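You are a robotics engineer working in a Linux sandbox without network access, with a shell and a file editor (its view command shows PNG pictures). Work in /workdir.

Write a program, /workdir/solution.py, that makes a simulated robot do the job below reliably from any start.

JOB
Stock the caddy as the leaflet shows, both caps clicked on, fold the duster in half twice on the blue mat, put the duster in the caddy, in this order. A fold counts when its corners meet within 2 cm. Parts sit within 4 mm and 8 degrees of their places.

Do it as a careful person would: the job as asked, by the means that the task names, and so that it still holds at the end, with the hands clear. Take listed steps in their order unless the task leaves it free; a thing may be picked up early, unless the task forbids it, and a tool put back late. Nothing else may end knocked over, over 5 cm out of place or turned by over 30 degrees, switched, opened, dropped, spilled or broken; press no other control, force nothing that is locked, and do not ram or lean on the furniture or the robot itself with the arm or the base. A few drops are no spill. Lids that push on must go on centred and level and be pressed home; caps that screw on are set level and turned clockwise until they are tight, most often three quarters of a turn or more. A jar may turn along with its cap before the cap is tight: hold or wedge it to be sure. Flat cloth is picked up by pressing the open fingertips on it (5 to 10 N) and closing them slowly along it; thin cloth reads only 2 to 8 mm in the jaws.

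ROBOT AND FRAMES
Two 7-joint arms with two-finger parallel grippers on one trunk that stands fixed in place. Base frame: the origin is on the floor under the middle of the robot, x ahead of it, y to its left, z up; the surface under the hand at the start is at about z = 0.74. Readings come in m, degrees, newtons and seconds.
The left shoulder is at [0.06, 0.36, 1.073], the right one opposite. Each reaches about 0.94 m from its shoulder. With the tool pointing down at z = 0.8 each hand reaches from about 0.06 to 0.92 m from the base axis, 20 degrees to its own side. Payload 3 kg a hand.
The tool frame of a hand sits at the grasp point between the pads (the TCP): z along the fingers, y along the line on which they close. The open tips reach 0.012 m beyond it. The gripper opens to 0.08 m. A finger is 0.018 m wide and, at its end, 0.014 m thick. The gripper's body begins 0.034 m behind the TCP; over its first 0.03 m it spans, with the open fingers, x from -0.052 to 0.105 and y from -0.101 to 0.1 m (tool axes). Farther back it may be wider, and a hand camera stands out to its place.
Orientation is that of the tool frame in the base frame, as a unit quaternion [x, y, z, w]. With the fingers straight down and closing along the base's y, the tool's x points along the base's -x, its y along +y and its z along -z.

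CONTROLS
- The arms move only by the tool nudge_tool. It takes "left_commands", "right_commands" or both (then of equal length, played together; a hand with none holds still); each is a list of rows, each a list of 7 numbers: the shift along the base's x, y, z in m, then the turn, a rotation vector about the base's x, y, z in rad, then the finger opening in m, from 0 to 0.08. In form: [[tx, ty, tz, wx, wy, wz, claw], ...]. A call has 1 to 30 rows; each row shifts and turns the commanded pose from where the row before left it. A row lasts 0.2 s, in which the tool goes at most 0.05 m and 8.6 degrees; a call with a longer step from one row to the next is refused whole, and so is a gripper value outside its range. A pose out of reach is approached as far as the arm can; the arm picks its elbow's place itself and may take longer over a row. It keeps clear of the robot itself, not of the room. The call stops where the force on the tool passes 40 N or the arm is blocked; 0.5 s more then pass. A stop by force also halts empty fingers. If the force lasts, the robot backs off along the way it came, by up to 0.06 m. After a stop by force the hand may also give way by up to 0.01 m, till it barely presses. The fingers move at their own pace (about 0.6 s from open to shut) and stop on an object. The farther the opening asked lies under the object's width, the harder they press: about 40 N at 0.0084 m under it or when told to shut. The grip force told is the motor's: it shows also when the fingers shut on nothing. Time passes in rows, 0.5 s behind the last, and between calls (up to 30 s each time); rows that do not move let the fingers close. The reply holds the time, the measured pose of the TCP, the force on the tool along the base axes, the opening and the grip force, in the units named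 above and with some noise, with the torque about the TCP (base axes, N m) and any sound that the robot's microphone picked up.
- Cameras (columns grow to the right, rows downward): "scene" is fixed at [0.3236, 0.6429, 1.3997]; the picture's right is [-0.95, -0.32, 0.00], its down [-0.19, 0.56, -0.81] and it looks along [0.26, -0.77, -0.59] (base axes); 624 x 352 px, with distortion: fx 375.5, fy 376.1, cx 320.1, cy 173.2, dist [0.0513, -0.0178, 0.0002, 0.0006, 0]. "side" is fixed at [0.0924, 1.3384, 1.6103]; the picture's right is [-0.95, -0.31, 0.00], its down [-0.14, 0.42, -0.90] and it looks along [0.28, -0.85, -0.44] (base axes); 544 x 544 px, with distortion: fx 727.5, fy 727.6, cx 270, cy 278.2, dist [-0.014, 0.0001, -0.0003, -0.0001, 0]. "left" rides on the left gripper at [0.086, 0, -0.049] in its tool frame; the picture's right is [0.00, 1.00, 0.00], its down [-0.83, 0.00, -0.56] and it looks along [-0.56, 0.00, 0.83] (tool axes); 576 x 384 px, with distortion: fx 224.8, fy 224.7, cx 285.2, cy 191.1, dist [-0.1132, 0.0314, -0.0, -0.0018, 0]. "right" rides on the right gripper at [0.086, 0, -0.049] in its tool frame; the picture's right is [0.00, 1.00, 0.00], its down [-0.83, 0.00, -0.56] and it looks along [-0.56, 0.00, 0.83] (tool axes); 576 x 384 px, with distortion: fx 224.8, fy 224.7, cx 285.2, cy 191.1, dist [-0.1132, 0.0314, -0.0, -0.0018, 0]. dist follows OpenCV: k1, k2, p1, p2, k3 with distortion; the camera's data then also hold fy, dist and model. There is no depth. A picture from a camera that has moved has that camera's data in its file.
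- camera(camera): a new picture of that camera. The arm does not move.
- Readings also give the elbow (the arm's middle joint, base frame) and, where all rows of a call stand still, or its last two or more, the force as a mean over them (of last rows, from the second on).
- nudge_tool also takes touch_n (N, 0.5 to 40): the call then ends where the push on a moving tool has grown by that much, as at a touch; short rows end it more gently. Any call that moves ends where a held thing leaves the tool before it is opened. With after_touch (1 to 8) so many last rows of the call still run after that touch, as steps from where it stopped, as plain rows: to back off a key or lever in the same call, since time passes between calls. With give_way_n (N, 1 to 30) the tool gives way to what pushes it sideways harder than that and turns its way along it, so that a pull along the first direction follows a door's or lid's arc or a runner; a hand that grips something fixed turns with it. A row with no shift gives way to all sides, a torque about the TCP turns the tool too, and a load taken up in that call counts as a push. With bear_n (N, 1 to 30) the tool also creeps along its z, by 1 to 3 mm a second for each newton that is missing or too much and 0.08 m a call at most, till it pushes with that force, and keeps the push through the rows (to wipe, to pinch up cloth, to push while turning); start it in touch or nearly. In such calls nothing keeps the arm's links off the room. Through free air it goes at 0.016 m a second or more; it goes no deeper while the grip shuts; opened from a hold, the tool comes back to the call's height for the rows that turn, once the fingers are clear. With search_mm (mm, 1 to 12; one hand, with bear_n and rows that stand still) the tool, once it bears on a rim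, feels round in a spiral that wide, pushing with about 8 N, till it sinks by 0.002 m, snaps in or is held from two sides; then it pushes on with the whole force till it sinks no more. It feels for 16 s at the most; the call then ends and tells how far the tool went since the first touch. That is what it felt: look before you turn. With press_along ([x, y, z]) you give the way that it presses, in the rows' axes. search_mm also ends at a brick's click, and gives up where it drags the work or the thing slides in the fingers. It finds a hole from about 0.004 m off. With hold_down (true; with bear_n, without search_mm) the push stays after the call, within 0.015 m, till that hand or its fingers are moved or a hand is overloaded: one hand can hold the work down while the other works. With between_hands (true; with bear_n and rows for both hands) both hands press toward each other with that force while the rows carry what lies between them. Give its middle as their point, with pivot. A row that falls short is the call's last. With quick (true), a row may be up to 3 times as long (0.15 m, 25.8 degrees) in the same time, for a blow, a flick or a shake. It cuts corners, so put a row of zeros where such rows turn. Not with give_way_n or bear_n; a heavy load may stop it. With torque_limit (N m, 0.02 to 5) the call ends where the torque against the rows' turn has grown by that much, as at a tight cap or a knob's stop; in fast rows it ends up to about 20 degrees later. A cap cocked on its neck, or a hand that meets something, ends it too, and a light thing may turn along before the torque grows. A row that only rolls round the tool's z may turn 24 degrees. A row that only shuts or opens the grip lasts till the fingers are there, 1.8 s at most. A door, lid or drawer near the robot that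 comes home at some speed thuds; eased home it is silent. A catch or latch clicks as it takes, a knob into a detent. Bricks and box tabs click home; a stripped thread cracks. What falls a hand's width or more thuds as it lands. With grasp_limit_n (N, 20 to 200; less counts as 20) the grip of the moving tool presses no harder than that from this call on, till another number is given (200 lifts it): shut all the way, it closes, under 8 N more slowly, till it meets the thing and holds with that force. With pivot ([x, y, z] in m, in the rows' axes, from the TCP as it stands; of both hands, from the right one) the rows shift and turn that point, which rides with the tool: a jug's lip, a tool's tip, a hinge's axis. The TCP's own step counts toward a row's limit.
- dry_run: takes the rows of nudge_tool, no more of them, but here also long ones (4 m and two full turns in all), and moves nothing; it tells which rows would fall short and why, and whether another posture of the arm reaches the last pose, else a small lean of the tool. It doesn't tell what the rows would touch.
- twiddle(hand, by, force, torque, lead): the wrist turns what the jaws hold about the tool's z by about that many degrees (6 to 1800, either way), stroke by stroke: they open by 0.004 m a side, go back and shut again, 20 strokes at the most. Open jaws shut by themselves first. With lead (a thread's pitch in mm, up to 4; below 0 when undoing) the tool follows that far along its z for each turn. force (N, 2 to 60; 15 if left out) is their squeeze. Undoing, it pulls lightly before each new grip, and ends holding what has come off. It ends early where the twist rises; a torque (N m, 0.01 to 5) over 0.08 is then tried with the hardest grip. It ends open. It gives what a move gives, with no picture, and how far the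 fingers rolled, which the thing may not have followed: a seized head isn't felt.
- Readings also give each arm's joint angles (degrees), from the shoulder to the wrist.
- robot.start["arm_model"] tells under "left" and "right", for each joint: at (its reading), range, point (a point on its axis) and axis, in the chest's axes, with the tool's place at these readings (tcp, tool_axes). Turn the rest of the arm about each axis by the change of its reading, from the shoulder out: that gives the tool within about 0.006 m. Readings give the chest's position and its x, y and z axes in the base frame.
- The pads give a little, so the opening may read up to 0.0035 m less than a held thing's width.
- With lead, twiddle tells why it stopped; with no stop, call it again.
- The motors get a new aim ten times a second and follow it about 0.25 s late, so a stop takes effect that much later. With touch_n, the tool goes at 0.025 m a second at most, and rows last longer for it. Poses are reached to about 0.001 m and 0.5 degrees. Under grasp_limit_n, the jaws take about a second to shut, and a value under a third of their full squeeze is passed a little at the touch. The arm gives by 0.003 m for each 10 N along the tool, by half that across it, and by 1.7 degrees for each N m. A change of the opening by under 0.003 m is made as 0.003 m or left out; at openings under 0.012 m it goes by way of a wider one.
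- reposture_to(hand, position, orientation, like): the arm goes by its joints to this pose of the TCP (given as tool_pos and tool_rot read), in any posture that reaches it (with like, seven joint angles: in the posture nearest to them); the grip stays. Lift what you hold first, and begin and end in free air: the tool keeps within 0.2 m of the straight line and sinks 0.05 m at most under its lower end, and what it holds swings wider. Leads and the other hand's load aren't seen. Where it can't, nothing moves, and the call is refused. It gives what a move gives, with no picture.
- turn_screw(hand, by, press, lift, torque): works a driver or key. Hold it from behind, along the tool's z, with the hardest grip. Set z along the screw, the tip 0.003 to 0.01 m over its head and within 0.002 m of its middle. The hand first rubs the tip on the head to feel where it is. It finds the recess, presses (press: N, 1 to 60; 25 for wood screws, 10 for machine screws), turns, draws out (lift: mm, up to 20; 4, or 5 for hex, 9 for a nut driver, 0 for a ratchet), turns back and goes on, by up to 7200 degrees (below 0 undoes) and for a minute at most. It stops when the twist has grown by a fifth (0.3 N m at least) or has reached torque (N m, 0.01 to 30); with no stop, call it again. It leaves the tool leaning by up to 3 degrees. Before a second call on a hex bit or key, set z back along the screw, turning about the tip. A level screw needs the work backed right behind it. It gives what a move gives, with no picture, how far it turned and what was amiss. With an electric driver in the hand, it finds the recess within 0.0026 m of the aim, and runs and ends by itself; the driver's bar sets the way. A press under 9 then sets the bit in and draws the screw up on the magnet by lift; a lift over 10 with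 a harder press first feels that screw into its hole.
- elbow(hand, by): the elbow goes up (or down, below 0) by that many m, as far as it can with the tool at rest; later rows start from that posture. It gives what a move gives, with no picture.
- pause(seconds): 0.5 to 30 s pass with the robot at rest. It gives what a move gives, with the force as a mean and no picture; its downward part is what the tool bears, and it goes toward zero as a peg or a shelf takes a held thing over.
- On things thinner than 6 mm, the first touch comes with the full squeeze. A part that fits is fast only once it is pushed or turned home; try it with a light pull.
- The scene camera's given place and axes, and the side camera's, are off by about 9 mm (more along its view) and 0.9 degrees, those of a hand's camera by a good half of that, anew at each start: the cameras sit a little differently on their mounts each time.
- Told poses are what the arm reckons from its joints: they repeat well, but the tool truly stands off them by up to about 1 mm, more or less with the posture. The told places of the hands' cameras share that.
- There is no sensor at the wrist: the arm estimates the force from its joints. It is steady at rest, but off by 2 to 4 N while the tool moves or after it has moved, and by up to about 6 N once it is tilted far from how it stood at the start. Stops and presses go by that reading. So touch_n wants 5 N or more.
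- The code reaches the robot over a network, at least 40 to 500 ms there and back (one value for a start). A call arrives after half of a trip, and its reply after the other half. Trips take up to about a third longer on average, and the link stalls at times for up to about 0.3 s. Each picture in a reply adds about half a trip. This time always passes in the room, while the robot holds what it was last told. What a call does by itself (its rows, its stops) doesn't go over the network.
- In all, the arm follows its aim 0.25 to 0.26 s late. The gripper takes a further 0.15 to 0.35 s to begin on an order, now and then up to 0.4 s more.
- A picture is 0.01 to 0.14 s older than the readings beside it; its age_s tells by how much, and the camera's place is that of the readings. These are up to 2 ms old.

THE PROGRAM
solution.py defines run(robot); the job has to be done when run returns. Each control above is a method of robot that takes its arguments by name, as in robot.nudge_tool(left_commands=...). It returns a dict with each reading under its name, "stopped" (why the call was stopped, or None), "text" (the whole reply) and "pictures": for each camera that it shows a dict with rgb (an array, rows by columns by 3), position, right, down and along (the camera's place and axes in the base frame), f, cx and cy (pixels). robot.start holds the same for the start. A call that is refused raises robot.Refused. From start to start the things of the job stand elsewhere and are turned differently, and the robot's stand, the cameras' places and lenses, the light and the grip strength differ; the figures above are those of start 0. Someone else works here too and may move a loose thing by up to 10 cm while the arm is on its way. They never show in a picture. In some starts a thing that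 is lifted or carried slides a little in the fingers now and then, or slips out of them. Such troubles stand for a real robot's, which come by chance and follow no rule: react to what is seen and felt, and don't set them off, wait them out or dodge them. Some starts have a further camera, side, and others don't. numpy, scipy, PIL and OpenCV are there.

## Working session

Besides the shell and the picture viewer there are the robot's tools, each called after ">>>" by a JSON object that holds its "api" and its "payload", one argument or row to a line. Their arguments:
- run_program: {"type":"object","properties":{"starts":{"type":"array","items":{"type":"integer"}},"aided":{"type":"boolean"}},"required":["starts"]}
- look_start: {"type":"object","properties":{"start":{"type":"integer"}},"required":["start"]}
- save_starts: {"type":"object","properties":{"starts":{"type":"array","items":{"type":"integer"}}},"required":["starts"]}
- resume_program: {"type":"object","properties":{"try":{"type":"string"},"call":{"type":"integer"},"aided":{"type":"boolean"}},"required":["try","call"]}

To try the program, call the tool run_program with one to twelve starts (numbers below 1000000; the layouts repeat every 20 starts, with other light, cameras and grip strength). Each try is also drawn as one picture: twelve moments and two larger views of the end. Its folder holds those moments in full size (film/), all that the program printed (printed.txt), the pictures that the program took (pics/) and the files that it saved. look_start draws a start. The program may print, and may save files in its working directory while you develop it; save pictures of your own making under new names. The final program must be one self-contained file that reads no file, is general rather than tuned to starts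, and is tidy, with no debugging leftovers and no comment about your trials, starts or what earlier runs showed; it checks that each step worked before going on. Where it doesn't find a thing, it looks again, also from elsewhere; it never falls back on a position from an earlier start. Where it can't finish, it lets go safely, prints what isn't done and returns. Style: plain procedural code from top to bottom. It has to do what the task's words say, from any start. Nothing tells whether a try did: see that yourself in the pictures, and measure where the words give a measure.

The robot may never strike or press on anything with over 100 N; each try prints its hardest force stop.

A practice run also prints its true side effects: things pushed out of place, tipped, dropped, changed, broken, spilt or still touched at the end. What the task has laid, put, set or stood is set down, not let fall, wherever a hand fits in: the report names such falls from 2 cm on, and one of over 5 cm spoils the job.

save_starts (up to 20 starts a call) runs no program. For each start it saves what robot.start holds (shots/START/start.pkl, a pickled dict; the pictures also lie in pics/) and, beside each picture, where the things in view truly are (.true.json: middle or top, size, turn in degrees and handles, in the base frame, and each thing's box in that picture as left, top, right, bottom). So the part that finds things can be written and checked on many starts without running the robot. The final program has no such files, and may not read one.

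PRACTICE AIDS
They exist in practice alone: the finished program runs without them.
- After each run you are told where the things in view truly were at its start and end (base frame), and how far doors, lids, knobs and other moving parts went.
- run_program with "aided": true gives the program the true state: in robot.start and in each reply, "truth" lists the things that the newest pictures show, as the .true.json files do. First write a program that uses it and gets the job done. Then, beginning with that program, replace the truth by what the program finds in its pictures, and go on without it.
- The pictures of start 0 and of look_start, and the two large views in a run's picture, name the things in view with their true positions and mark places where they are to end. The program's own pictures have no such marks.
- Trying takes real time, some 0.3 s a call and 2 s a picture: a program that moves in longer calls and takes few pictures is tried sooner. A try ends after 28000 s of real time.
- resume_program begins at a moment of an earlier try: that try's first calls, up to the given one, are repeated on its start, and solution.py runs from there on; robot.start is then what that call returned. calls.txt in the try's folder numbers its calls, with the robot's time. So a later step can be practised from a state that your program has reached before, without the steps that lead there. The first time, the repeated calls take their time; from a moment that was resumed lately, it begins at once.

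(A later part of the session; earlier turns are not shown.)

View /workdir/v/m_right0.jpg

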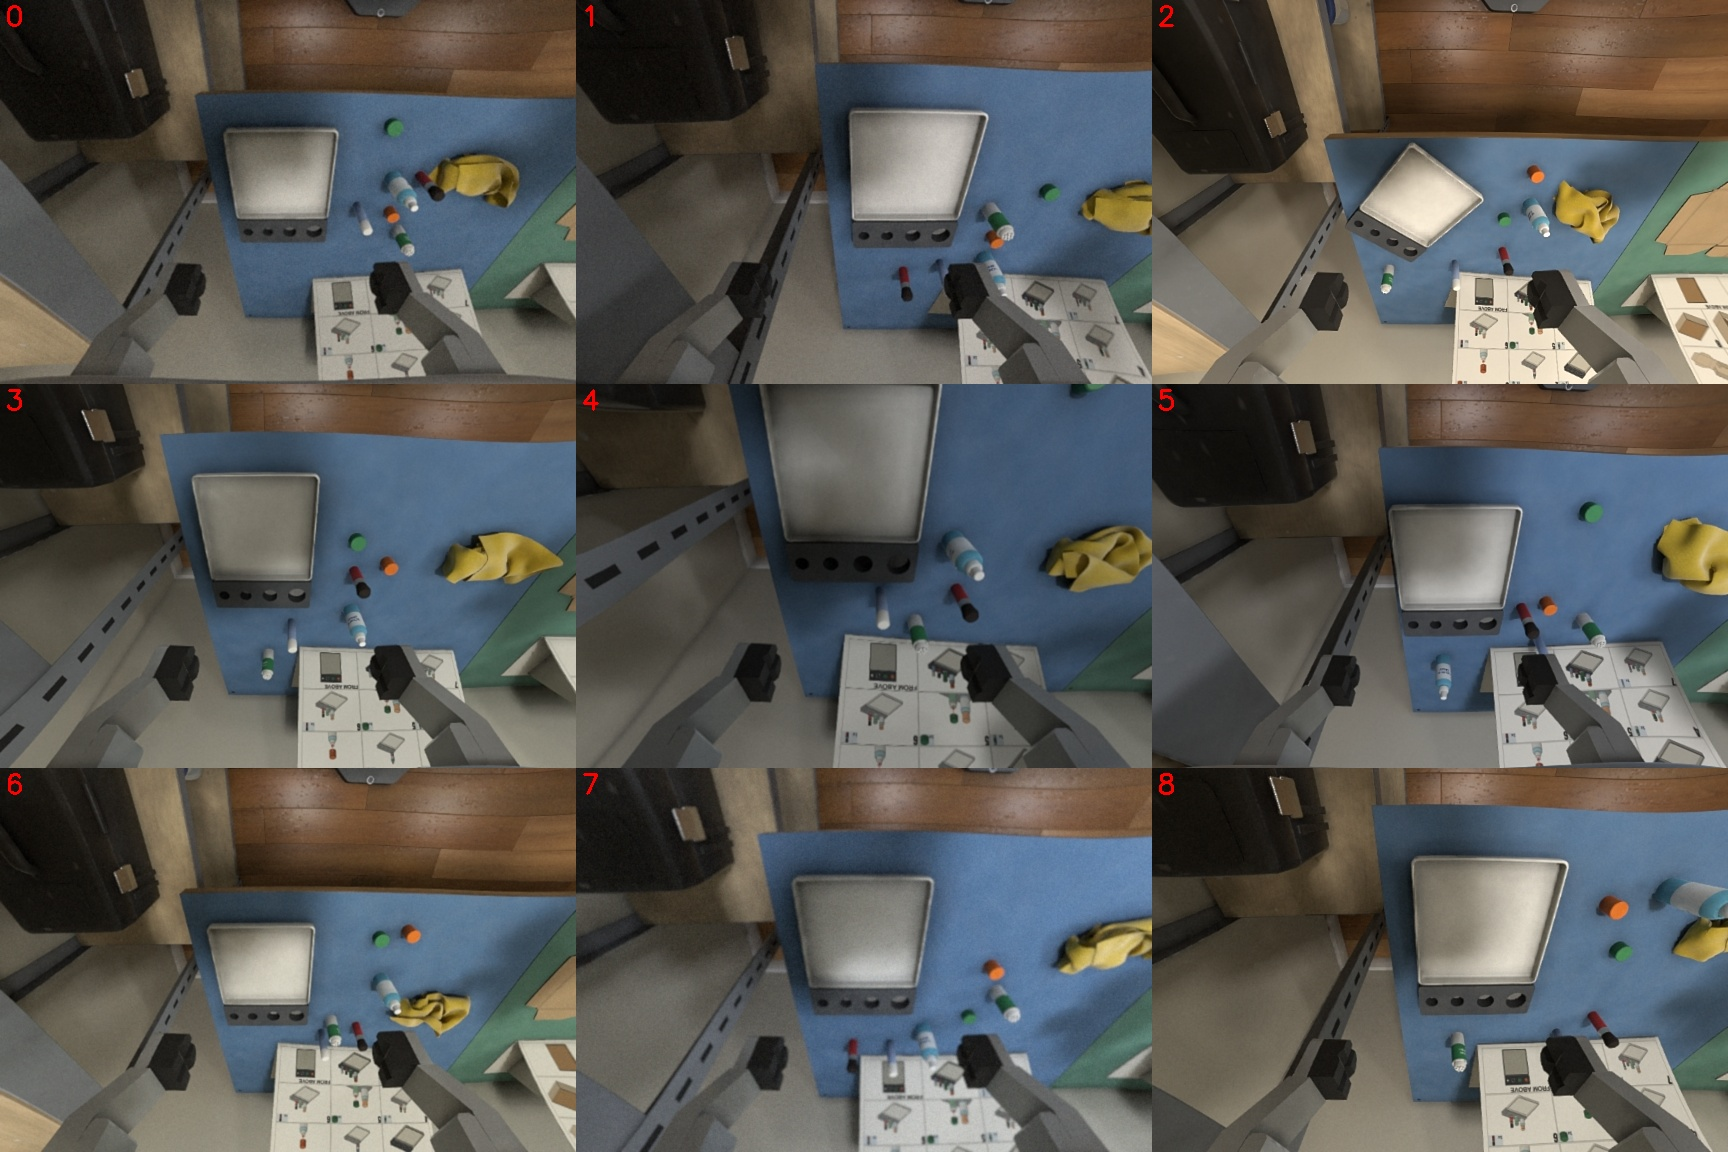

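View /workdir/v/m_scene0.jpg

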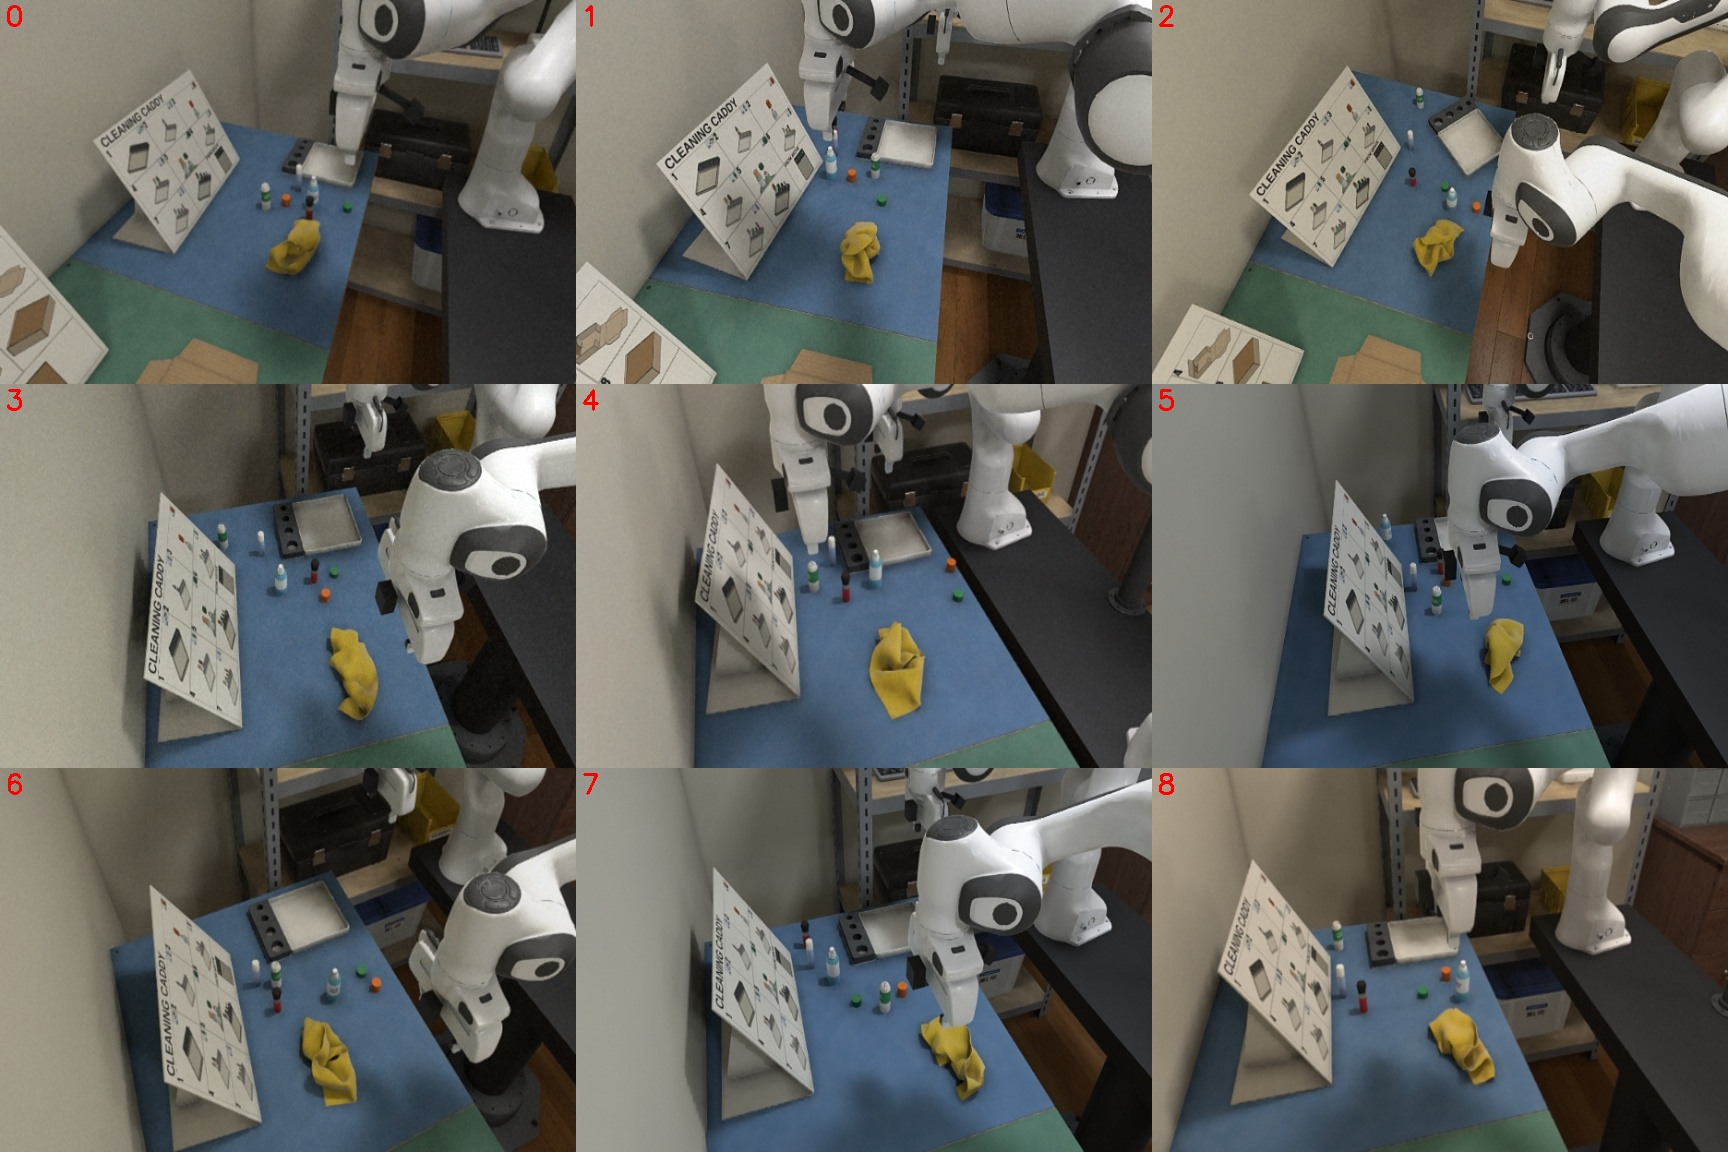

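```bash
cd /workdir; python3 - <<'E'
import json,glob,pickle
import numpy as np
for s in range(20):
    th={}
    for f in glob.glob(f'shots/{s}/pics/*.true.json'):
        for t in json.load(open(f))['things']:
            th[t['name']+('_t' if 'top' in t else '')]=t
    d=pickle.load(open(f'shots/{s}/start.pkl','rb'))
    m=np.array(th['blue mat_t']['top'][:2])
    f=lambda n:('%.2f,%.2f'%tuple(np.array(th[n]['centre'][:2])) if n in th else '-')
    print(s,'side' in d['pictures'],'mat',m,'cad',f('caddy'),th['caddy']['yaw'],'leaf',f('caddy leaflet'),th.get('caddy leaflet',{}).get('yaw'),'dus',f('duster'),'|',*[f(n) for n in ['screen spray','swab tube','dusting brush','key cleaner','spray cap','tube cap']], th['key cleaner']['yaw'], 'cam',d['pictures']['scene']['position'].round(2),d['pictures']['scene']['rgb'].shape[:2],d['pictures']['right']['rgb'].shape[:2],d['pictures']['right']['f'])
E
cat > solution.py <<'E'
import numpy as np
from scipy.spatial.transform import Rotation as R

DOWN = R.from_quat([0, 1, 0, 0])

def go(robot, st, hand, pos, rot, claw=0.08):
    p = np.array(st[hand+'_tool_pos']); r = R.from_quat(st[hand+'_tool_rot'])
    d = np.array(pos)-p; w = (rot*r.inv()).as_rotvec()
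    n = int(max(np.linalg.norm(d)/0.04, np.linalg.norm(w)/0.13))+1
    rows = [list(d/n)+list(w/n)+[claw]]*n
    return robot.nudge_tool(**{hand+'_commands': rows})

def run(robot):
    st = robot.start
    print([k for k in st]); print(st.get('truth'))
    print([m for m in dir(robot) if not m.startswith('_')])
    st = go(robot, st, 'left', [0.4,0.3,1.08], DOWN)
    print(st['text']); print(list(st['pictures']))
    st = go(robot, st, 'right', [0.5,-0.2,1.05], DOWN)
    tilt = R.from_euler('y', -25, degrees=True)*DOWN
    for p in ([0.70,-0.12,1.0],[0.77,-0.24,0.97],[0.77,-0.12,0.97],[0.77,0.0,0.97],[0.73,0.0,0.89],[0.73,-0.12,0.89],[0.73,-0.24,0.89]):
        st = go(robot, st, 'right', p, tilt)
        c = robot.camera(camera='right')
        print(st['right_tool_pos'], st['stopped'], list(c.keys()))
    print(c['text']); print(c['truth'])
E
```

```text
0 True mat [ 0.747 -0.157] cad 0.57,-0.39 -90.0 leaf - None dus 0.54,-0.01 | 0.55,-0.17 0.68,-0.13 0.54,-0.12 0.61,-0.23 0.63,-0.16 0.45,-0.20 -129.0 cam [0.32 0.64 1.4 ] (352, 624) (384, 576) 224.8
1 True mat [ 0.747 -0.157] cad 0.57,-0.39 -90.0 leaf 0.92,-0.06 -98.0 dus 0.60,0.04 | 0.75,-0.20 0.62,-0.23 0.79,-0.37 0.77,-0.29 0.69,-0.20 0.58,-0.14 -116.0 cam [0.45 0.64 1.48] (352, 624) (384, 576) 224.8
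2 True mat [ 0.847 -0.158] cad 0.66,-0.37 -130.0 leaf - None dus 0.65,0.01 | 0.65,-0.11 0.86,-0.44 0.79,-0.15 0.84,-0.27 0.56,-0.12 0.68,-0.17 -106.0 cam [0.53 0.39 1.72] (352, 624) (384, 576) 224.8
3 True mat [ 0.747 -0.157] cad 0.57,-0.39 -90.0 leaf - None dus 0.59,0.05 | 0.72,-0.20 0.87,-0.38 0.62,-0.21 0.76,-0.33 0.60,-0.15 0.56,-0.22 -106.0 cam [0.83 0.48 1.68] (352, 624) (384, 576) 224.8
4 True mat [ 0.547 -0.157] cad 0.37,-0.39 -90.0 leaf 0.76,-0.20 -96.0 dus 0.46,0.00 | 0.44,-0.24 0.60,-0.27 0.52,-0.21 0.53,-0.34 0.22,-0.23 0.24,-0.13 -100.0 cam [0.71 0.61 1.52] (352, 624) (384, 576) 224.8
5 True mat [ 0.747 -0.207] cad 0.59,-0.47 -89.0 leaf 0.88,-0.17 -90.0 dus 0.55,-0.05 | 0.82,-0.48 0.69,-0.20 0.66,-0.34 0.75,-0.28 0.65,-0.29 0.47,-0.27 -85.0 cam [0.8  0.58 1.53] (352, 624) (384, 576) 224.8
6 True mat [ 0.797 -0.157] cad 0.62,-0.39 -90.0 leaf - None dus 0.71,-0.01 | 0.63,-0.14 0.75,-0.23 0.78,-0.17 0.80,-0.26 0.52,-0.12 0.53,-0.17 -94.0 cam [0.98 0.42 1.7 ] (352, 624) (384, 576) 224.8
7 True mat [ 0.747 -0.258] cad 0.57,-0.49 -90.0 leaf 0.96,-0.28 -92.0 dus 0.55,-0.06 | 0.76,-0.36 0.66,-0.23 0.81,-0.51 0.81,-0.43 0.60,-0.26 0.72,-0.27 -109.0 cam [0.91 0.51 1.53] (352, 624) (384, 576) 224.8
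8 True mat [ 0.747 -0.208] cad 0.57,-0.44 -90.0 leaf - None dus 0.53,-0.03 | 0.48,-0.18 0.79,-0.46 0.73,-0.19 0.78,-0.25 0.51,-0.26 0.58,-0.21 -81.0 cam [0.73 0.69 1.42] (352, 624) (384, 576) 224.8
9 True mat [ 0.797 -0.208] cad 0.62,-0.44 -90.0 leaf - None dus 0.64,-0.01 | 0.73,-0.24 0.84,-0.24 0.60,-0.17 0.76,-0.30 0.67,-0.26 0.58,-0.23 -63.0 cam [0.78 0.92 1.67] (352, 624) (384, 576) 224.8
10 True mat [ 0.797 -0.158] cad 0.63,-0.34 173.0 leaf 0.96,-0.08 -90.0 dus 0.60,-0.04 | 0.81,-0.24 0.86,-0.35 0.53,-0.10 0.77,-0.36 0.78,-0.18 0.60,-0.17 -123.0 cam [1.01 0.37 1.75] (352, 624) (384, 576) 224.8
11 True mat [ 0.547 -0.157] cad 0.37,-0.39 -90.0 leaf 0.75,-0.12 -90.0 dus 0.39,-0.01 | 0.74,-0.38 0.50,-0.22 0.56,-0.24 0.44,-0.23 0.36,-0.20 0.45,-0.14 -52.0 cam [-0.08 -0.01  1.49] (352, 624) (384, 576) 224.8
12 True mat [ 0.747 -0.157] cad 0.57,-0.39 -90.0 leaf - None dus 0.58,-0.04 | 0.78,-0.19 0.74,-0.26 0.62,-0.21 0.69,-0.21 0.57,-0.25 0.56,-0.19 -97.0 cam [ 0.21 -0.14  2.18] (352, 624) (384, 576) 224.8
13 True mat [ 0.797 -0.207] cad 0.62,-0.44 -90.0 leaf - None dus 0.66,0.01 | 0.81,-0.14 0.86,-0.22 0.68,-0.23 0.82,-0.32 0.74,-0.30 0.55,-0.26 -90.0 cam [0.39 0.35 1.67] (352, 624) (384, 576) 224.8
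14 True mat [ 0.747 -0.207] cad 0.57,-0.44 -84.0 leaf - None dus 0.66,-0.02 | 0.88,-0.48 0.79,-0.36 0.68,-0.15 0.77,-0.32 0.73,-0.25 0.64,-0.26 -81.0 cam [0.94 0.64 1.4 ] (352, 624) (384, 576) 224.8
15 True mat [ 0.647 -0.157] cad 0.47,-0.39 -90.0 leaf 0.83,-0.14 -91.0 dus 0.48,0.05 | 0.57,-0.14 0.73,-0.42 0.67,-0.45 0.53,-0.21 0.64,-0.25 0.54,-0.25 -101.0 cam [0.26 0.65 1.42] (352, 624) (384, 576) 224.8
16 True mat [ 0.747 -0.207] cad 0.57,-0.44 -90.0 leaf - None dus 0.57,-0.11 | 0.51,-0.29 0.77,-0.46 0.81,-0.36 0.81,-0.32 0.63,-0.26 0.67,-0.21 -90.0 cam [-0.08 -0.02  1.5 ] (352, 624) (384, 576) 224.8
17 True mat [ 0.747 -0.158] cad 0.57,-0.39 -90.0 leaf - None dus 0.56,0.04 | 0.65,-0.17 0.76,-0.41 0.79,-0.28 0.66,-0.25 0.57,-0.13 0.55,-0.08 -58.0 cam [0.93 0.39 1.72] (352, 624) (384, 576) 224.8
18 True mat [ 0.697 -0.207] cad 0.51,-0.39 178.0 leaf - None dus 0.59,-0.08 | 0.74,-0.26 0.76,-0.45 0.59,-0.17 0.70,-0.28 0.72,-0.21 0.65,-0.29 -97.0 cam [ 0.88 -0.8   1.7 ] (352, 624) (384, 576) 224.8
19 True mat [ 0.747 -0.158] cad 0.57,-0.39 -90.0 leaf - None dus 0.54,-0.05 | 0.56,-0.12 0.74,-0.40 0.55,-0.18 0.67,-0.27 0.67,-0.12 0.79,-0.29 -101.0 cam [0.52 0.65 1.49] (352, 624) (384, 576) 224.8
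```

>>> {"api": "run_program", "payload": {
  "starts": [0],
  "aided": true
}}

```text
start 0: the program ran to its end; ended at 16 s after 16 calls; force stops 0; side effects: none; picture: runs/002_start0/film.png
truly, at the start (base frame, m): screen spray middle [0.549, -0.174, 0.788], turned -157.0 degrees; swab tube middle [0.684, -0.127, 0.775], turned -128.0 degrees; dusting brush middle [0.543, -0.12, 0.777], turned 13.0 degrees; key cleaner middle [0.614, -0.233, 0.78], turned -129.0 degrees; spray cap middle [0.63, -0.159, 0.753], turned -90.0 degrees; tube cap middle [0.448, -0.2, 0.748], turned 142.0 degrees; duster middle [0.535, -0.015, 0.761], its own corners [[0.499, -0.024, 0.741], [0.554, -0.106, 0.741], [0.501, -0.079, 0.779], [0.604, 0.065, 0.741]], 18% lying open; blue mat top [0.747, -0.157, 0.74], turned -90.0 degrees; caddy top [0.542, -0.386, 0.744], turned -90.0 degrees; caddy middle [0.574, -0.386, 0.752], turned -90.0 degrees; keyboard middle [0.29, -0.708, 1.044], turned -180.0 degrees
truly, at the end (base frame, m): screen spray middle [0.549, -0.174, 0.788], turned -157.0 degrees; swab tube middle [0.684, -0.127, 0.775], turned -128.0 degrees; dusting brush middle [0.543, -0.12, 0.777], turned 13.0 degrees; key cleaner middle [0.614, -0.233, 0.78], turned -129.0 degrees; spray cap middle [0.63, -0.159, 0.753], turned -90.0 degrees; tube cap middle [0.448, -0.2, 0.748], turned 142.0 degrees; duster middle [0.535, -0.015, 0.761], its own corners [[0.499, -0.024, 0.741], [0.554, -0.106, 0.741], [0.501, -0.079, 0.779], [0.604, 0.065, 0.741]], 18% lying open; blue mat top [0.747, -0.157, 0.74], turned -90.0 degrees; caddy top [0.542, -0.386, 0.744], turned -90.0 degrees; caddy middle [0.574, -0.386, 0.752], turned -90.0 degrees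; caddy leaflet middle [0.95, -0.094, 0.873], turned -87.0 degrees; postal box right lid wing middle [0.49, 0.394, 0.741], turned to 0.0 degrees (shut 90.0, open 0.0); postal box lid flap middle [0.602, 0.3, 0.741], turned to 0.0 degrees (shut 90.0, open 0.0); postal box right back ear middle [0.48, 0.5, 0.741], turned to 0.0 degrees (shut 90.0, open 0.0); postal box lid middle [0.602, 0.397, 0.741], turned to 0.0 degrees (shut 90.0, open 0.0); postal box back wall middle [0.602, 0.499, 0.741], turned to -0.0 degrees (shut 90.0, open 0.0)
truly, parts that move: postal box right lid wing turns from 90 (shut) to 0 (open) degrees: 0 at the start, 0 to 0 on the way, 0 at the end; postal box lid flap turns from 90 (shut) to 0 (open) degrees: 0 at the start, 0 to 0 on the way, 0 at the end; postal box right back ear turns from 90 (shut) to 0 (open) degrees: 0 at the start, 0 to 0 on the way, 0 at the end; postal box lid turns from 90 (shut) to 0 (open) degrees: 0 at the start, 0 to 0 on the way, 0 at the end; postal box back wall turns from 90 (shut) to 0 (open) degrees: -0 at the start, -0 to -0 on the way, -0 at the end; postal box left lid wing turns from 90 (shut) to 0 (open) degrees: 0 at the start, 0 to 0 on the way, 0 at the end
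0.74, 0.836]}, {'name': 'swab tube', 'centre': [0.684, -0.127, 0.775], 'size': [0.026, 0.026, 0.071], 'yaw': -128.0, 'tilt': 0, 'foot_top_z': [0.74, 0.811]}, {'name': 'dusting brush', 'centre': [0.543, -0.12, 0.777], 'size': [0.024, 0.024, 0.075], 'yaw': 13.0, 'tilt': 0, 'foot_top_z': [0.74, 0.815]}, {'name': 'key cleaner', 'centre': [0.614, -0.233, 0.78], 'size': [0.018, 0.018, 0.08], 'yaw': -129.0, 'tilt': 0, 'foot_top_z': [0.74, 0.82]}, {'name': 'spray cap', 'centre': [0.63, -0.159, 0.753], 'size': [0.025, 0.025, 0.026], 'yaw': -90.0, 'tilt': 0, 'foot_top_z': [0.74, 0.766]}, {'name': 'tube cap', 'centre': [0.448, -0.2, 0.748], 'size': [0.027, 0.027, 0.017], 'yaw': 142.0, 'tilt': 0, 'foot_top_z': [0.74, 0.757]}, {'name': 'duster', 'centre': [0.535, -0.015, 0.761], 'corners': [[0.604, 0.065, 0.741], [0.52, 0.063, 0.761], [0.501, -0.079, 0.779], [0.554, -0.106, 0.741]], 'top_z': 0.801, 'own_corners': [[0.499, -0.024, 0.741], [0.554, -0.106, 0.741], [0.501, -0.079, 0.779], [0.604, 0.065, 0.741]], 'lies_open': 0.18}, {'name': 'blue mat', 'top': [0.747, -0.157, 0.74], 'size': [0.717, 0.692], 'yaw': -90.0}, {'name': 'caddy', 'top': [0.542, -0.386, 0.744], 'size': [0.178, 0.178], 'yaw': -90.0}, {'name': 'caddy', 'centre': [0.574, -0.386, 0.752], 'size': [0.184, 0.248, 0.024], 'yaw': -90.0, 'tilt': 0, 'foot_top_z': [0.74, 0.764]}, {'name': 'caddy leaflet', 'centre': [0.95, -0.094, 0.873], 'size': [0.42, 0.193, 0.265], 'yaw': -87.0, 'tilt': 0, 'foot_top_z': [0.74, 1.005]}, {'name': 'postal box right lid wing', 'centre': [0.49, 0.394, 0.741], 'handles': [[0.475, 0.382, 0.741]], 'moves': 'turns', 'axis': [0.0, 1.0, 0.0], 'pivot': [0.51, 0.397, 0.741], 'now': 0.0, 'shut_open': [90.0, 0.0]}, {'name': 'postal box lid flap', 'centre': [0.602, 0.3, 0.741], 'handles': [[0.602, 0.286, 0.741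]], 'moves': 'turns', 'axis': [-1.0, 0.0, 0.0], 'pivot': [0.602, 0.321, 0.741], 'now': 0.0, 'shut_open': [90.0, 0.0]}, {'name': 'postal box right back ear', 'centre': [0.48, 0.5, 0.741], 'handles': [[0.484, 0.478, 0.741]], 'moves': 'turns', 'axis': [-1.0, 0.0, 0.0], 'pivot': [0.479, 0.528, 0.741], 'now': 0.0, 'shut_open': [90.0, 0.0]}, {'name': 'postal box lid', 'centre': [0.602, 0.397, 0.741], 'moves': 'turns', 'axis': [-1.0, 0.0, 0.0], 'pivot': [0.602, 0.474, 0.741], 'now': 0.0, 'shut_open': [90.0, 0.0]}, {'name': 'postal box back wall', 'centre': [0.602, 0.499, 0.741], 'moves': 'turns', 'axis': [-1.0, 0.0, 0.0], 'pivot': [0.602, 0.525, 0.741], 'now': -0.0, 'shut_open': [90.0, 0.0]}]
```

```bash
cd /workdir; ls runs/002_start0 runs/002_start0/*/; cut -c1-700 runs/002_start0/printed.txt | head -40; cat runs/002_start0/calls.txt | cut -c1-200 | head -5
```

```text
runs/002_start0:
calls.txt
film
film.png
pics
printed.txt
solution.py

runs/002_start0/film/:
00_0s.png
01_0s.png
02_6s.png
03_6s.png
04_6s.png
05_6s.png
06_12s.png
07_12s.png
08_12s.png
09_12s.png
10_16s.png
11_16s.png

runs/002_start0/pics/:
000_left.json
000_left.png
000_right.json
000_right.png
000_scene.json
000_scene.png
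000_side.json
000_side.png
005_right.json
005_right.png
007_right.json
007_right.png
009_right.json
009_right.png
011_right.json
011_right.png
014_right.json
014_right.png
016_right.json
016_right.png
018_right.json
018_right.png
['stopped', 'text', 'clock', 'left_tool_pos', 'left_tool_rot', 'left_wrist_force', 'left_ft_torque', 'left_gripper_width', 'left_gripper_force', 'left_joint angles', 'left_elbow', 'right_tool_pos', 'right_tool_rot', 'right_wrist_force', 'right_ft_torque', 'right_gripper_width', 'right_gripper_force', 'right_joint angles', 'right_elbow', 'chest position', 'chest axes', 'truth', 'pictures', 'arm_model']
[{'name': 'screen spray', 'centre': [0.549, -0.174, 0.788], 'size': [0.032, 0.032, 0.096], 'yaw': -157.0, 'tilt': 0, 'foot_top_z': [0.74, 0.836]}, {'name': 'swab tube', 'centre': [0.684, -0.127, 0.775], 'size': [0.026, 0.026, 0.071], 'yaw': -128.0, 'tilt': 0, 'foot_top_z': [0.74, 0.811]}, {'name': 'dusting brush', 'centre': [0.543, -0.12, 0.777], 'size': [0.024, 0.024, 0.075], 'yaw': 13.0, 'tilt': 0, 'foot_top_z': [0.74, 0.815]}, {'name': 'key cleaner', 'centre': [0.614, -0.233, 0.78], 'size': [0.018, 0.018, 0.08], 'yaw': -129.0, 'tilt': 0, 'foot_top_z': [0.74, 0.82]}, {'name': 'spray cap', 'centre': [0.63, -0.159, 0.753], 'size': [0.025, 0.025, 0.026], 'yaw': -90.0, 'tilt': 0, 'foot_top_z':
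['Refused', 'start']
clock: 2.2
left_tool_pos: [0.3999, 0.3005, 1.0805]
left_tool_rot: [0.0, 1.0, -0.001, 0.0]
left_wrist_force: [-0.2, 0.1, 0.7]
left_ft_torque: [-0.03, -0.03, -0.13]
left_gripper_width: 0.08
left_gripper_force: 0.1
left_joint angles: [22.9, -38.1, -11.7, 152.1, -7.8, 65.6, 16.9]
left_elbow: [-0.0549, 0.4273, 1.3721]
right_tool_pos: [0.4217, -0.3758, 1.05]
right_tool_rot: [-0.003, 1.0, 0.002, -0.003]
right_wrist_force: [-0.1, 0.7, 0.6]
right_ft_torque: [-0.14, -0.07, 0.02]
right_gripper_width: 0.08
right_gripper_force: 0.1
right_joint angles: [-2.7, -31.7, 0.0, 152.8, 0.3, 59.2, -3.0]
right_elbow: [-0.0359, -0.3549, 1.3848]
left joints allow a turn about the tool's z of: [270.0, -160.0]
chest position: [-0.0002, 0.0001, 1.0729]
chest axes: [[1.0, 0.0001, 0.0001], [-0.0001, 1.0, 0.0], [-0.0001, 0.0, 1.0]]
[]
[0.6993, -0.1203, 1.0001] None ['stopped', 'text', 'taken', 'truth', 'pictures']
[0.7706, -0.2401, 0.9699] None ['stopped', 'text', 'taken', 'truth', 'pictures']
[0.7702, -0.1212, 0.9701] None ['stopped', 'text', 'taken', 'truth', 'pictures']
[0.7696, 0.0008, 0.9693] None ['stopped', 'text', 'taken', 'truth', 'pictures']
[0.7304, -0.0004, 0.8909] None ['stopped', 'text', 'taken', 'truth', 'pictures']
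[0.7299, -0.1189, 0.8898] None ['stopped', 'text', 'taken', 'truth', 'pictures']
[0.7302, -0.2408, 0.8899] None ['stopped', 'text', 'taken', 'truth', 'pictures']
taken
[{'name': 'screen spray', 'centre': [0.549, -0.174, 0.788], 'size': [0.032, 0.032, 0.096], 'yaw': -157.0, 'tilt': 0, 'foot_top_z': [0.74, 0.836]}, {'name': 'swab tube', 'centre': [0.684, -0.127, 0.775], 'size': [0.026, 0.026, 0.071], 'yaw': -128.0, 'tilt': 0, 'foot_top_z': [0.74, 0.811]}, {'name': 'dusting brush', 'centre': [0.543, -0.12, 0.777], 'size': [0.024, 0.024, 0.075], 'yaw': 13.0, 'tilt': 0, 'foot_top_z': [0.74, 0.815]}, {'name': 'key cleaner', 'centre': [0.614, -0.233, 0.78], 'size': [0.018, 0.018, 0.08], 'yaw': -129.0, 'tilt': 0, 'foot_top_z': [0.74, 0.82]}, {'name': 'spray cap', 'centre': [0.63, -0.159, 0.753], 'size': [0.025, 0.025, 0.026], 'yaw': -90.0, 'tilt': 0, 'foot_top_z':
1 2.2 s nudge_tool
2 3.8 s nudge_tool
3 5.6 s nudge_tool
4 5.7 s camera
5 7.2 s nudge_tool
```

```bash
cd /workdir; cat > mont.py <<'E'
import sys,cv2,numpy as np,glob,os
# usage: mont.py out cols scale rot files...
out,cols,scale,rot=sys.argv[1],int(sys.argv[2]),float(sys.argv[3]),int(sys.argv[4])
ims=[]
for f in sys.argv[5:]:
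    im=cv2.imread(f)
    if rot: im=cv2.rotate(im,cv2.ROTATE_180)
    if not ims: sz=(int(im.shape[1]*scale),int(im.shape[0]*scale))
    k=min(sz[0]/im.shape[1],sz[1]/im.shape[0])
    im=cv2.resize(im,(int(im.shape[1]*k+.001),int(im.shape[0]*k+.001)),interpolation=cv2.INTER_CUBIC if k>1 else cv2.INTER_AREA)
    c=np.zeros((sz[1],sz[0],3),np.uint8); c[:im.shape[0],:im.shape[1]]=im[:sz[1],:sz[0]]
    p=f.split('/'); lab=(p[1][:14]+' ' if len(p)>2 else '')+p[-1][:-4]
    cv2.putText(c,lab,(3,14),0,0.45,(0,0,255),1); ims.append(c)
while len(ims)%cols: ims.append(ims[0]*0)
cv2.imwrite(out,np.vstack([np.hstack(ims[i:i+cols]) for i in range(0,len(ims),cols)]))
E
python3 mont.py v/a.png 2 1.5 1 runs/002_start0/pics/{005,007,009,011,016,018}_right.png
```

```text
(no output)
```

View /workdir/v/a.png

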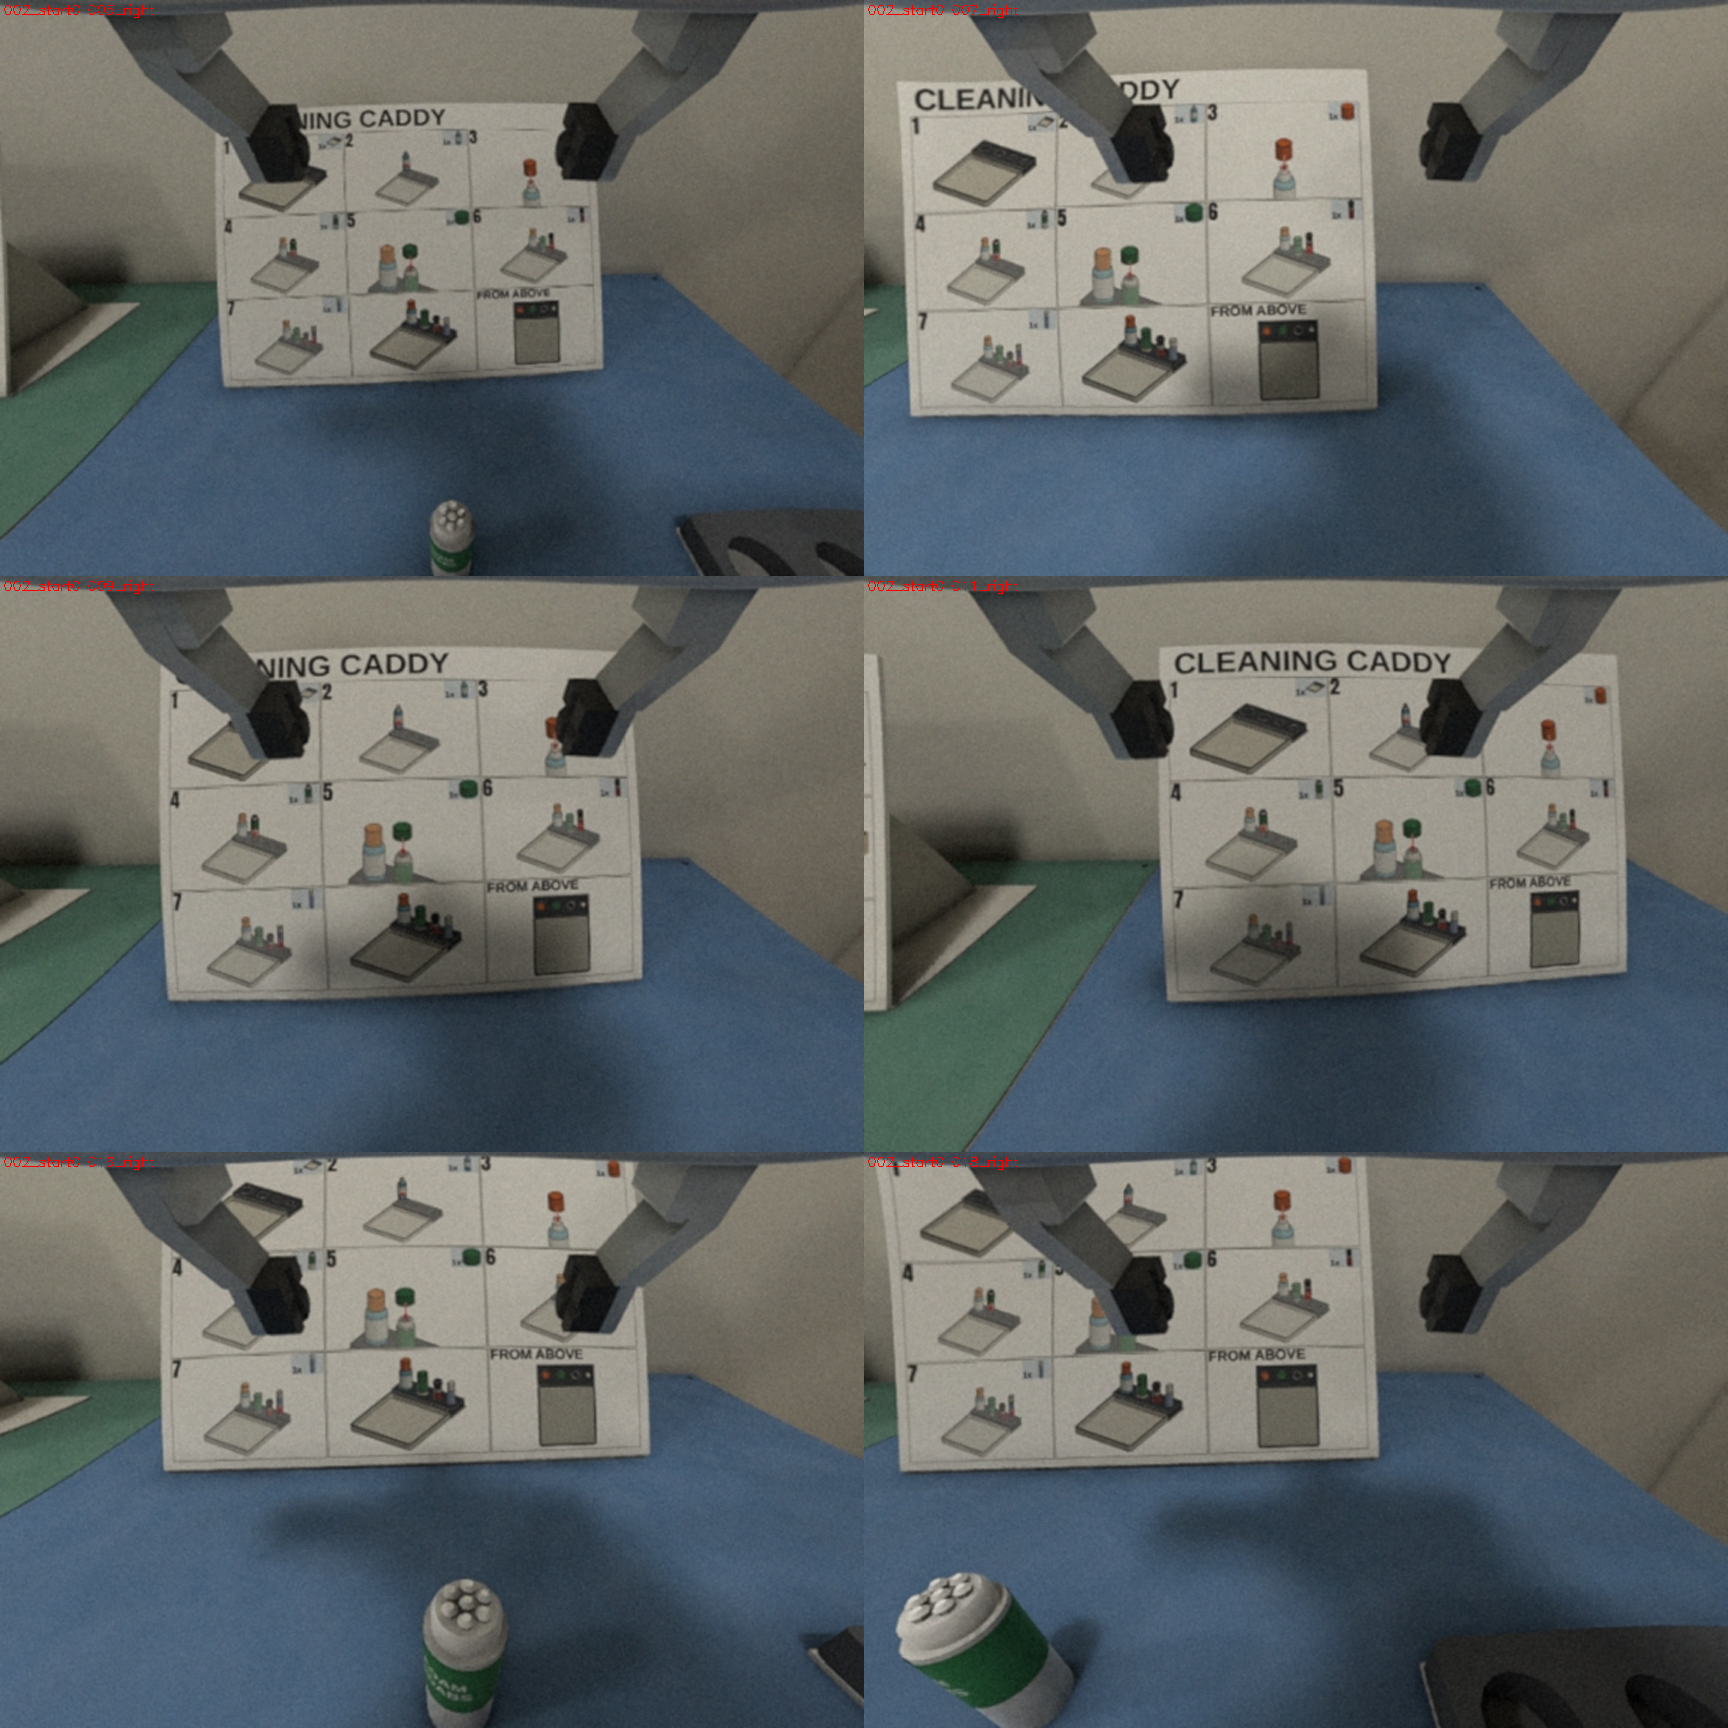

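```bash
cd /workdir; cat > solution.py <<'E'
import numpy as np
from scipy.spatial.transform import Rotation as R

DOWN = R.from_quat([0, 1, 0, 0])

def go(robot, st, hand, pos, rot, claw=0.08):
    p = np.array(st[hand+'_tool_pos']); r = R.from_quat(st[hand+'_tool_rot'])
    d = np.array(pos)-p; w = (rot*r.inv()).as_rotvec()
    n = int(max(np.linalg.norm(d)/0.04, np.linalg.norm(w)/0.13))+1
    rows = [list(d/n)+list(w/n)+[claw]]*n+[[0]*6+[claw]]*2
    return robot.nudge_tool(**{hand+'_commands': rows})

def run(robot):
    st = robot.start
    T = {t['name']: t for t in st['truth']}
    st = go(robot, st, 'left', [0.4,0.3,1.08], DOWN)
    for name, yaws in (('key cleaner',(-60,0,60)),('screen spray',(0,)),('swab tube',(0,)),('dusting brush',(0,)),('spray cap',(0,)),('tube cap',(0,))):
        c = np.array(T[name]['centre']); top = T[name]['foot_top_z'][1]
        for yaw in yaws:
            Z = R.from_euler('z', yaw, degrees=True)
            rot = Z*R.from_euler('y', -10, degrees=True)*DOWN
            p = np.array([c[0],c[1],0.855 if top>0.78 else 0.80]) + Z.apply([0.0,0,0])
            st = go(robot, st, 'right', [p[0],p[1],0.88], rot)
            st = go(robot, st, 'right', [p[0],p[1],max(top-0.005,0.82)], rot)
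            robot.camera(camera='right')
            st = go(robot, st, 'right', [p[0],p[1],0.88], rot)
            print(name, st['stopped'])
    c = np.array(T['caddy']['centre'])
    for dx in (0.1,0.17):
        st = go(robot, st, 'right', c+[dx,0,0.10], DOWN)
        robot.camera(camera='right')
    robot.camera(camera='side')
E
```

```text
(no output)
```

>>> {"api": "run_program", "payload": {
  "starts": [19],
  "aided": true
}}

```text
start 19: the program ran to its end; ended at 59 s after 38 calls; force stops 0; side effects: none; picture: runs/003_start19/film.png
truly, at the start (base frame, m): screen spray middle [0.563, -0.121, 0.788], turned 157.0 degrees; swab tube middle [0.737, -0.403, 0.775], turned 131.0 degrees; dusting brush middle [0.551, -0.184, 0.777], turned -102.0 degrees; key cleaner middle [0.671, -0.267, 0.78], turned -101.0 degrees; spray cap middle [0.671, -0.123, 0.753], turned 158.0 degrees; tube cap middle [0.786, -0.288, 0.748], turned -46.0 degrees; duster middle [0.541, -0.046, 0.762], its own corners [[0.514, -0.042, 0.741], [0.591, -0.117, 0.741], [0.521, -0.105, 0.774], [0.537, 0.067, 0.741]], 22% lying open; blue mat top [0.747, -0.158, 0.74], turned -90.0 degrees; caddy top [0.542, -0.386, 0.744], turned -90.0 degrees; caddy middle [0.574, -0.386, 0.752], turned -90.0 degrees; postal box lid flap middle [0.602, 0.3, 0.741], turned to 0.0 degrees (shut 90.0, open 0.0); postal box right lid wing middle [0.49, 0.394, 0.741], turned to 0.0 degrees (shut 90.0, open 0.0); postal box lid middle [0.602, 0.397, 0.741], turned to 0.0 degrees (shut 90.0, open 0.0); keyboard middle [0.29, -0.708, 1.044], turned 180.0 degrees
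truly, at the end (base frame, m): screen spray middle [0.563, -0.123, 0.788], turned 156.0 degrees; swab tube middle [0.737, -0.403, 0.775], turned 131.0 degrees; dusting brush middle [0.551, -0.184, 0.777], turned -102.0 degrees; key cleaner middle [0.671, -0.267, 0.78], turned -101.0 degrees; spray cap middle [0.671, -0.123, 0.753], turned 158.0 degrees; tube cap middle [0.786, -0.288, 0.748], turned -46.0 degrees; duster middle [0.541, -0.044, 0.762], its own corners [[0.514, -0.042, 0.741], [0.591, -0.117, 0.741], [0.523, -0.103, 0.775], [0.537, 0.067, 0.741]], 22% lying open; blue mat top [0.747, -0.158, 0.74], turned -90.0 degrees; caddy top [0.542, -0.386, 0.744], turned -90.0 degrees; caddy middle [0.574, -0.386, 0.752], turned -90.0 degrees; caddy leaflet middle [0.958, -0.154, 0.873], turned -97.0 degrees; postal box right lid wing middle [0.49, 0.394, 0.741], turned to 0.0 degrees (shut 90.0, open 0.0); postal box lid flap middle [0.602, 0.3, 0.741], turned to 0.0 degrees (shut 90.0, open 0.0); postal box right back ear middle [0.48, 0.5, 0.741], turned to 0.0 degrees (shut 90.0, open 0.0); postal box lid middle [0.602, 0.397, 0.741], turned to 0.0 degrees (shut 90.0, open 0.0); postal box back wall middle [0.602, 0.499, 0.741], turned to -0.0 degrees (shut 90.0, open 0.0)
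truly, parts that move: postal box lid flap turns from 90 (shut) to 0 (open) degrees: 0 at the start, 0 to 0 on the way, 0 at the end; postal box right lid wing turns from 90 (shut) to 0 (open) degrees: 0 at the start, 0 to 0 on the way, 0 at the end; postal box lid turns from 90 (shut) to 0 (open) degrees: 0 at the start, 0 to 0 on the way, 0 at the end; postal box right back ear turns from 90 (shut) to 0 (open) degrees: 0 at the start, 0 to 0 on the way, 0 at the end; postal box back wall turns from 90 (shut) to 0 (open) degrees: -0 at the start, -0 to -0 on the way, -0 at the end
key cleaner None
key cleaner None
key cleaner None
screen spray None
swab tube None
dusting brush None
spray cap None
tube cap None
```

```bash
cd /workdir; python3 - <<'E'
import cv2,glob,numpy as np
fs=sorted(glob.glob('runs/003_start19/pics/*_right.png'))[1:]
ims=[cv2.rotate(cv2.imread(f),cv2.ROTATE_180) for f in fs]
a=[cv2.resize(i[40:360,190:390],None,fx=2,fy=2,interpolation=cv2.INTER_CUBIC) for i in ims[:8]]
b=np.hstack([cv2.resize(i,(800,533)) for i in ims[8:10]])
cv2.imwrite('v/a.png',np.vstack([np.hstack(a[:4]),np.hstack(a[4:]),b]))
E
```

```text
(no output)
```

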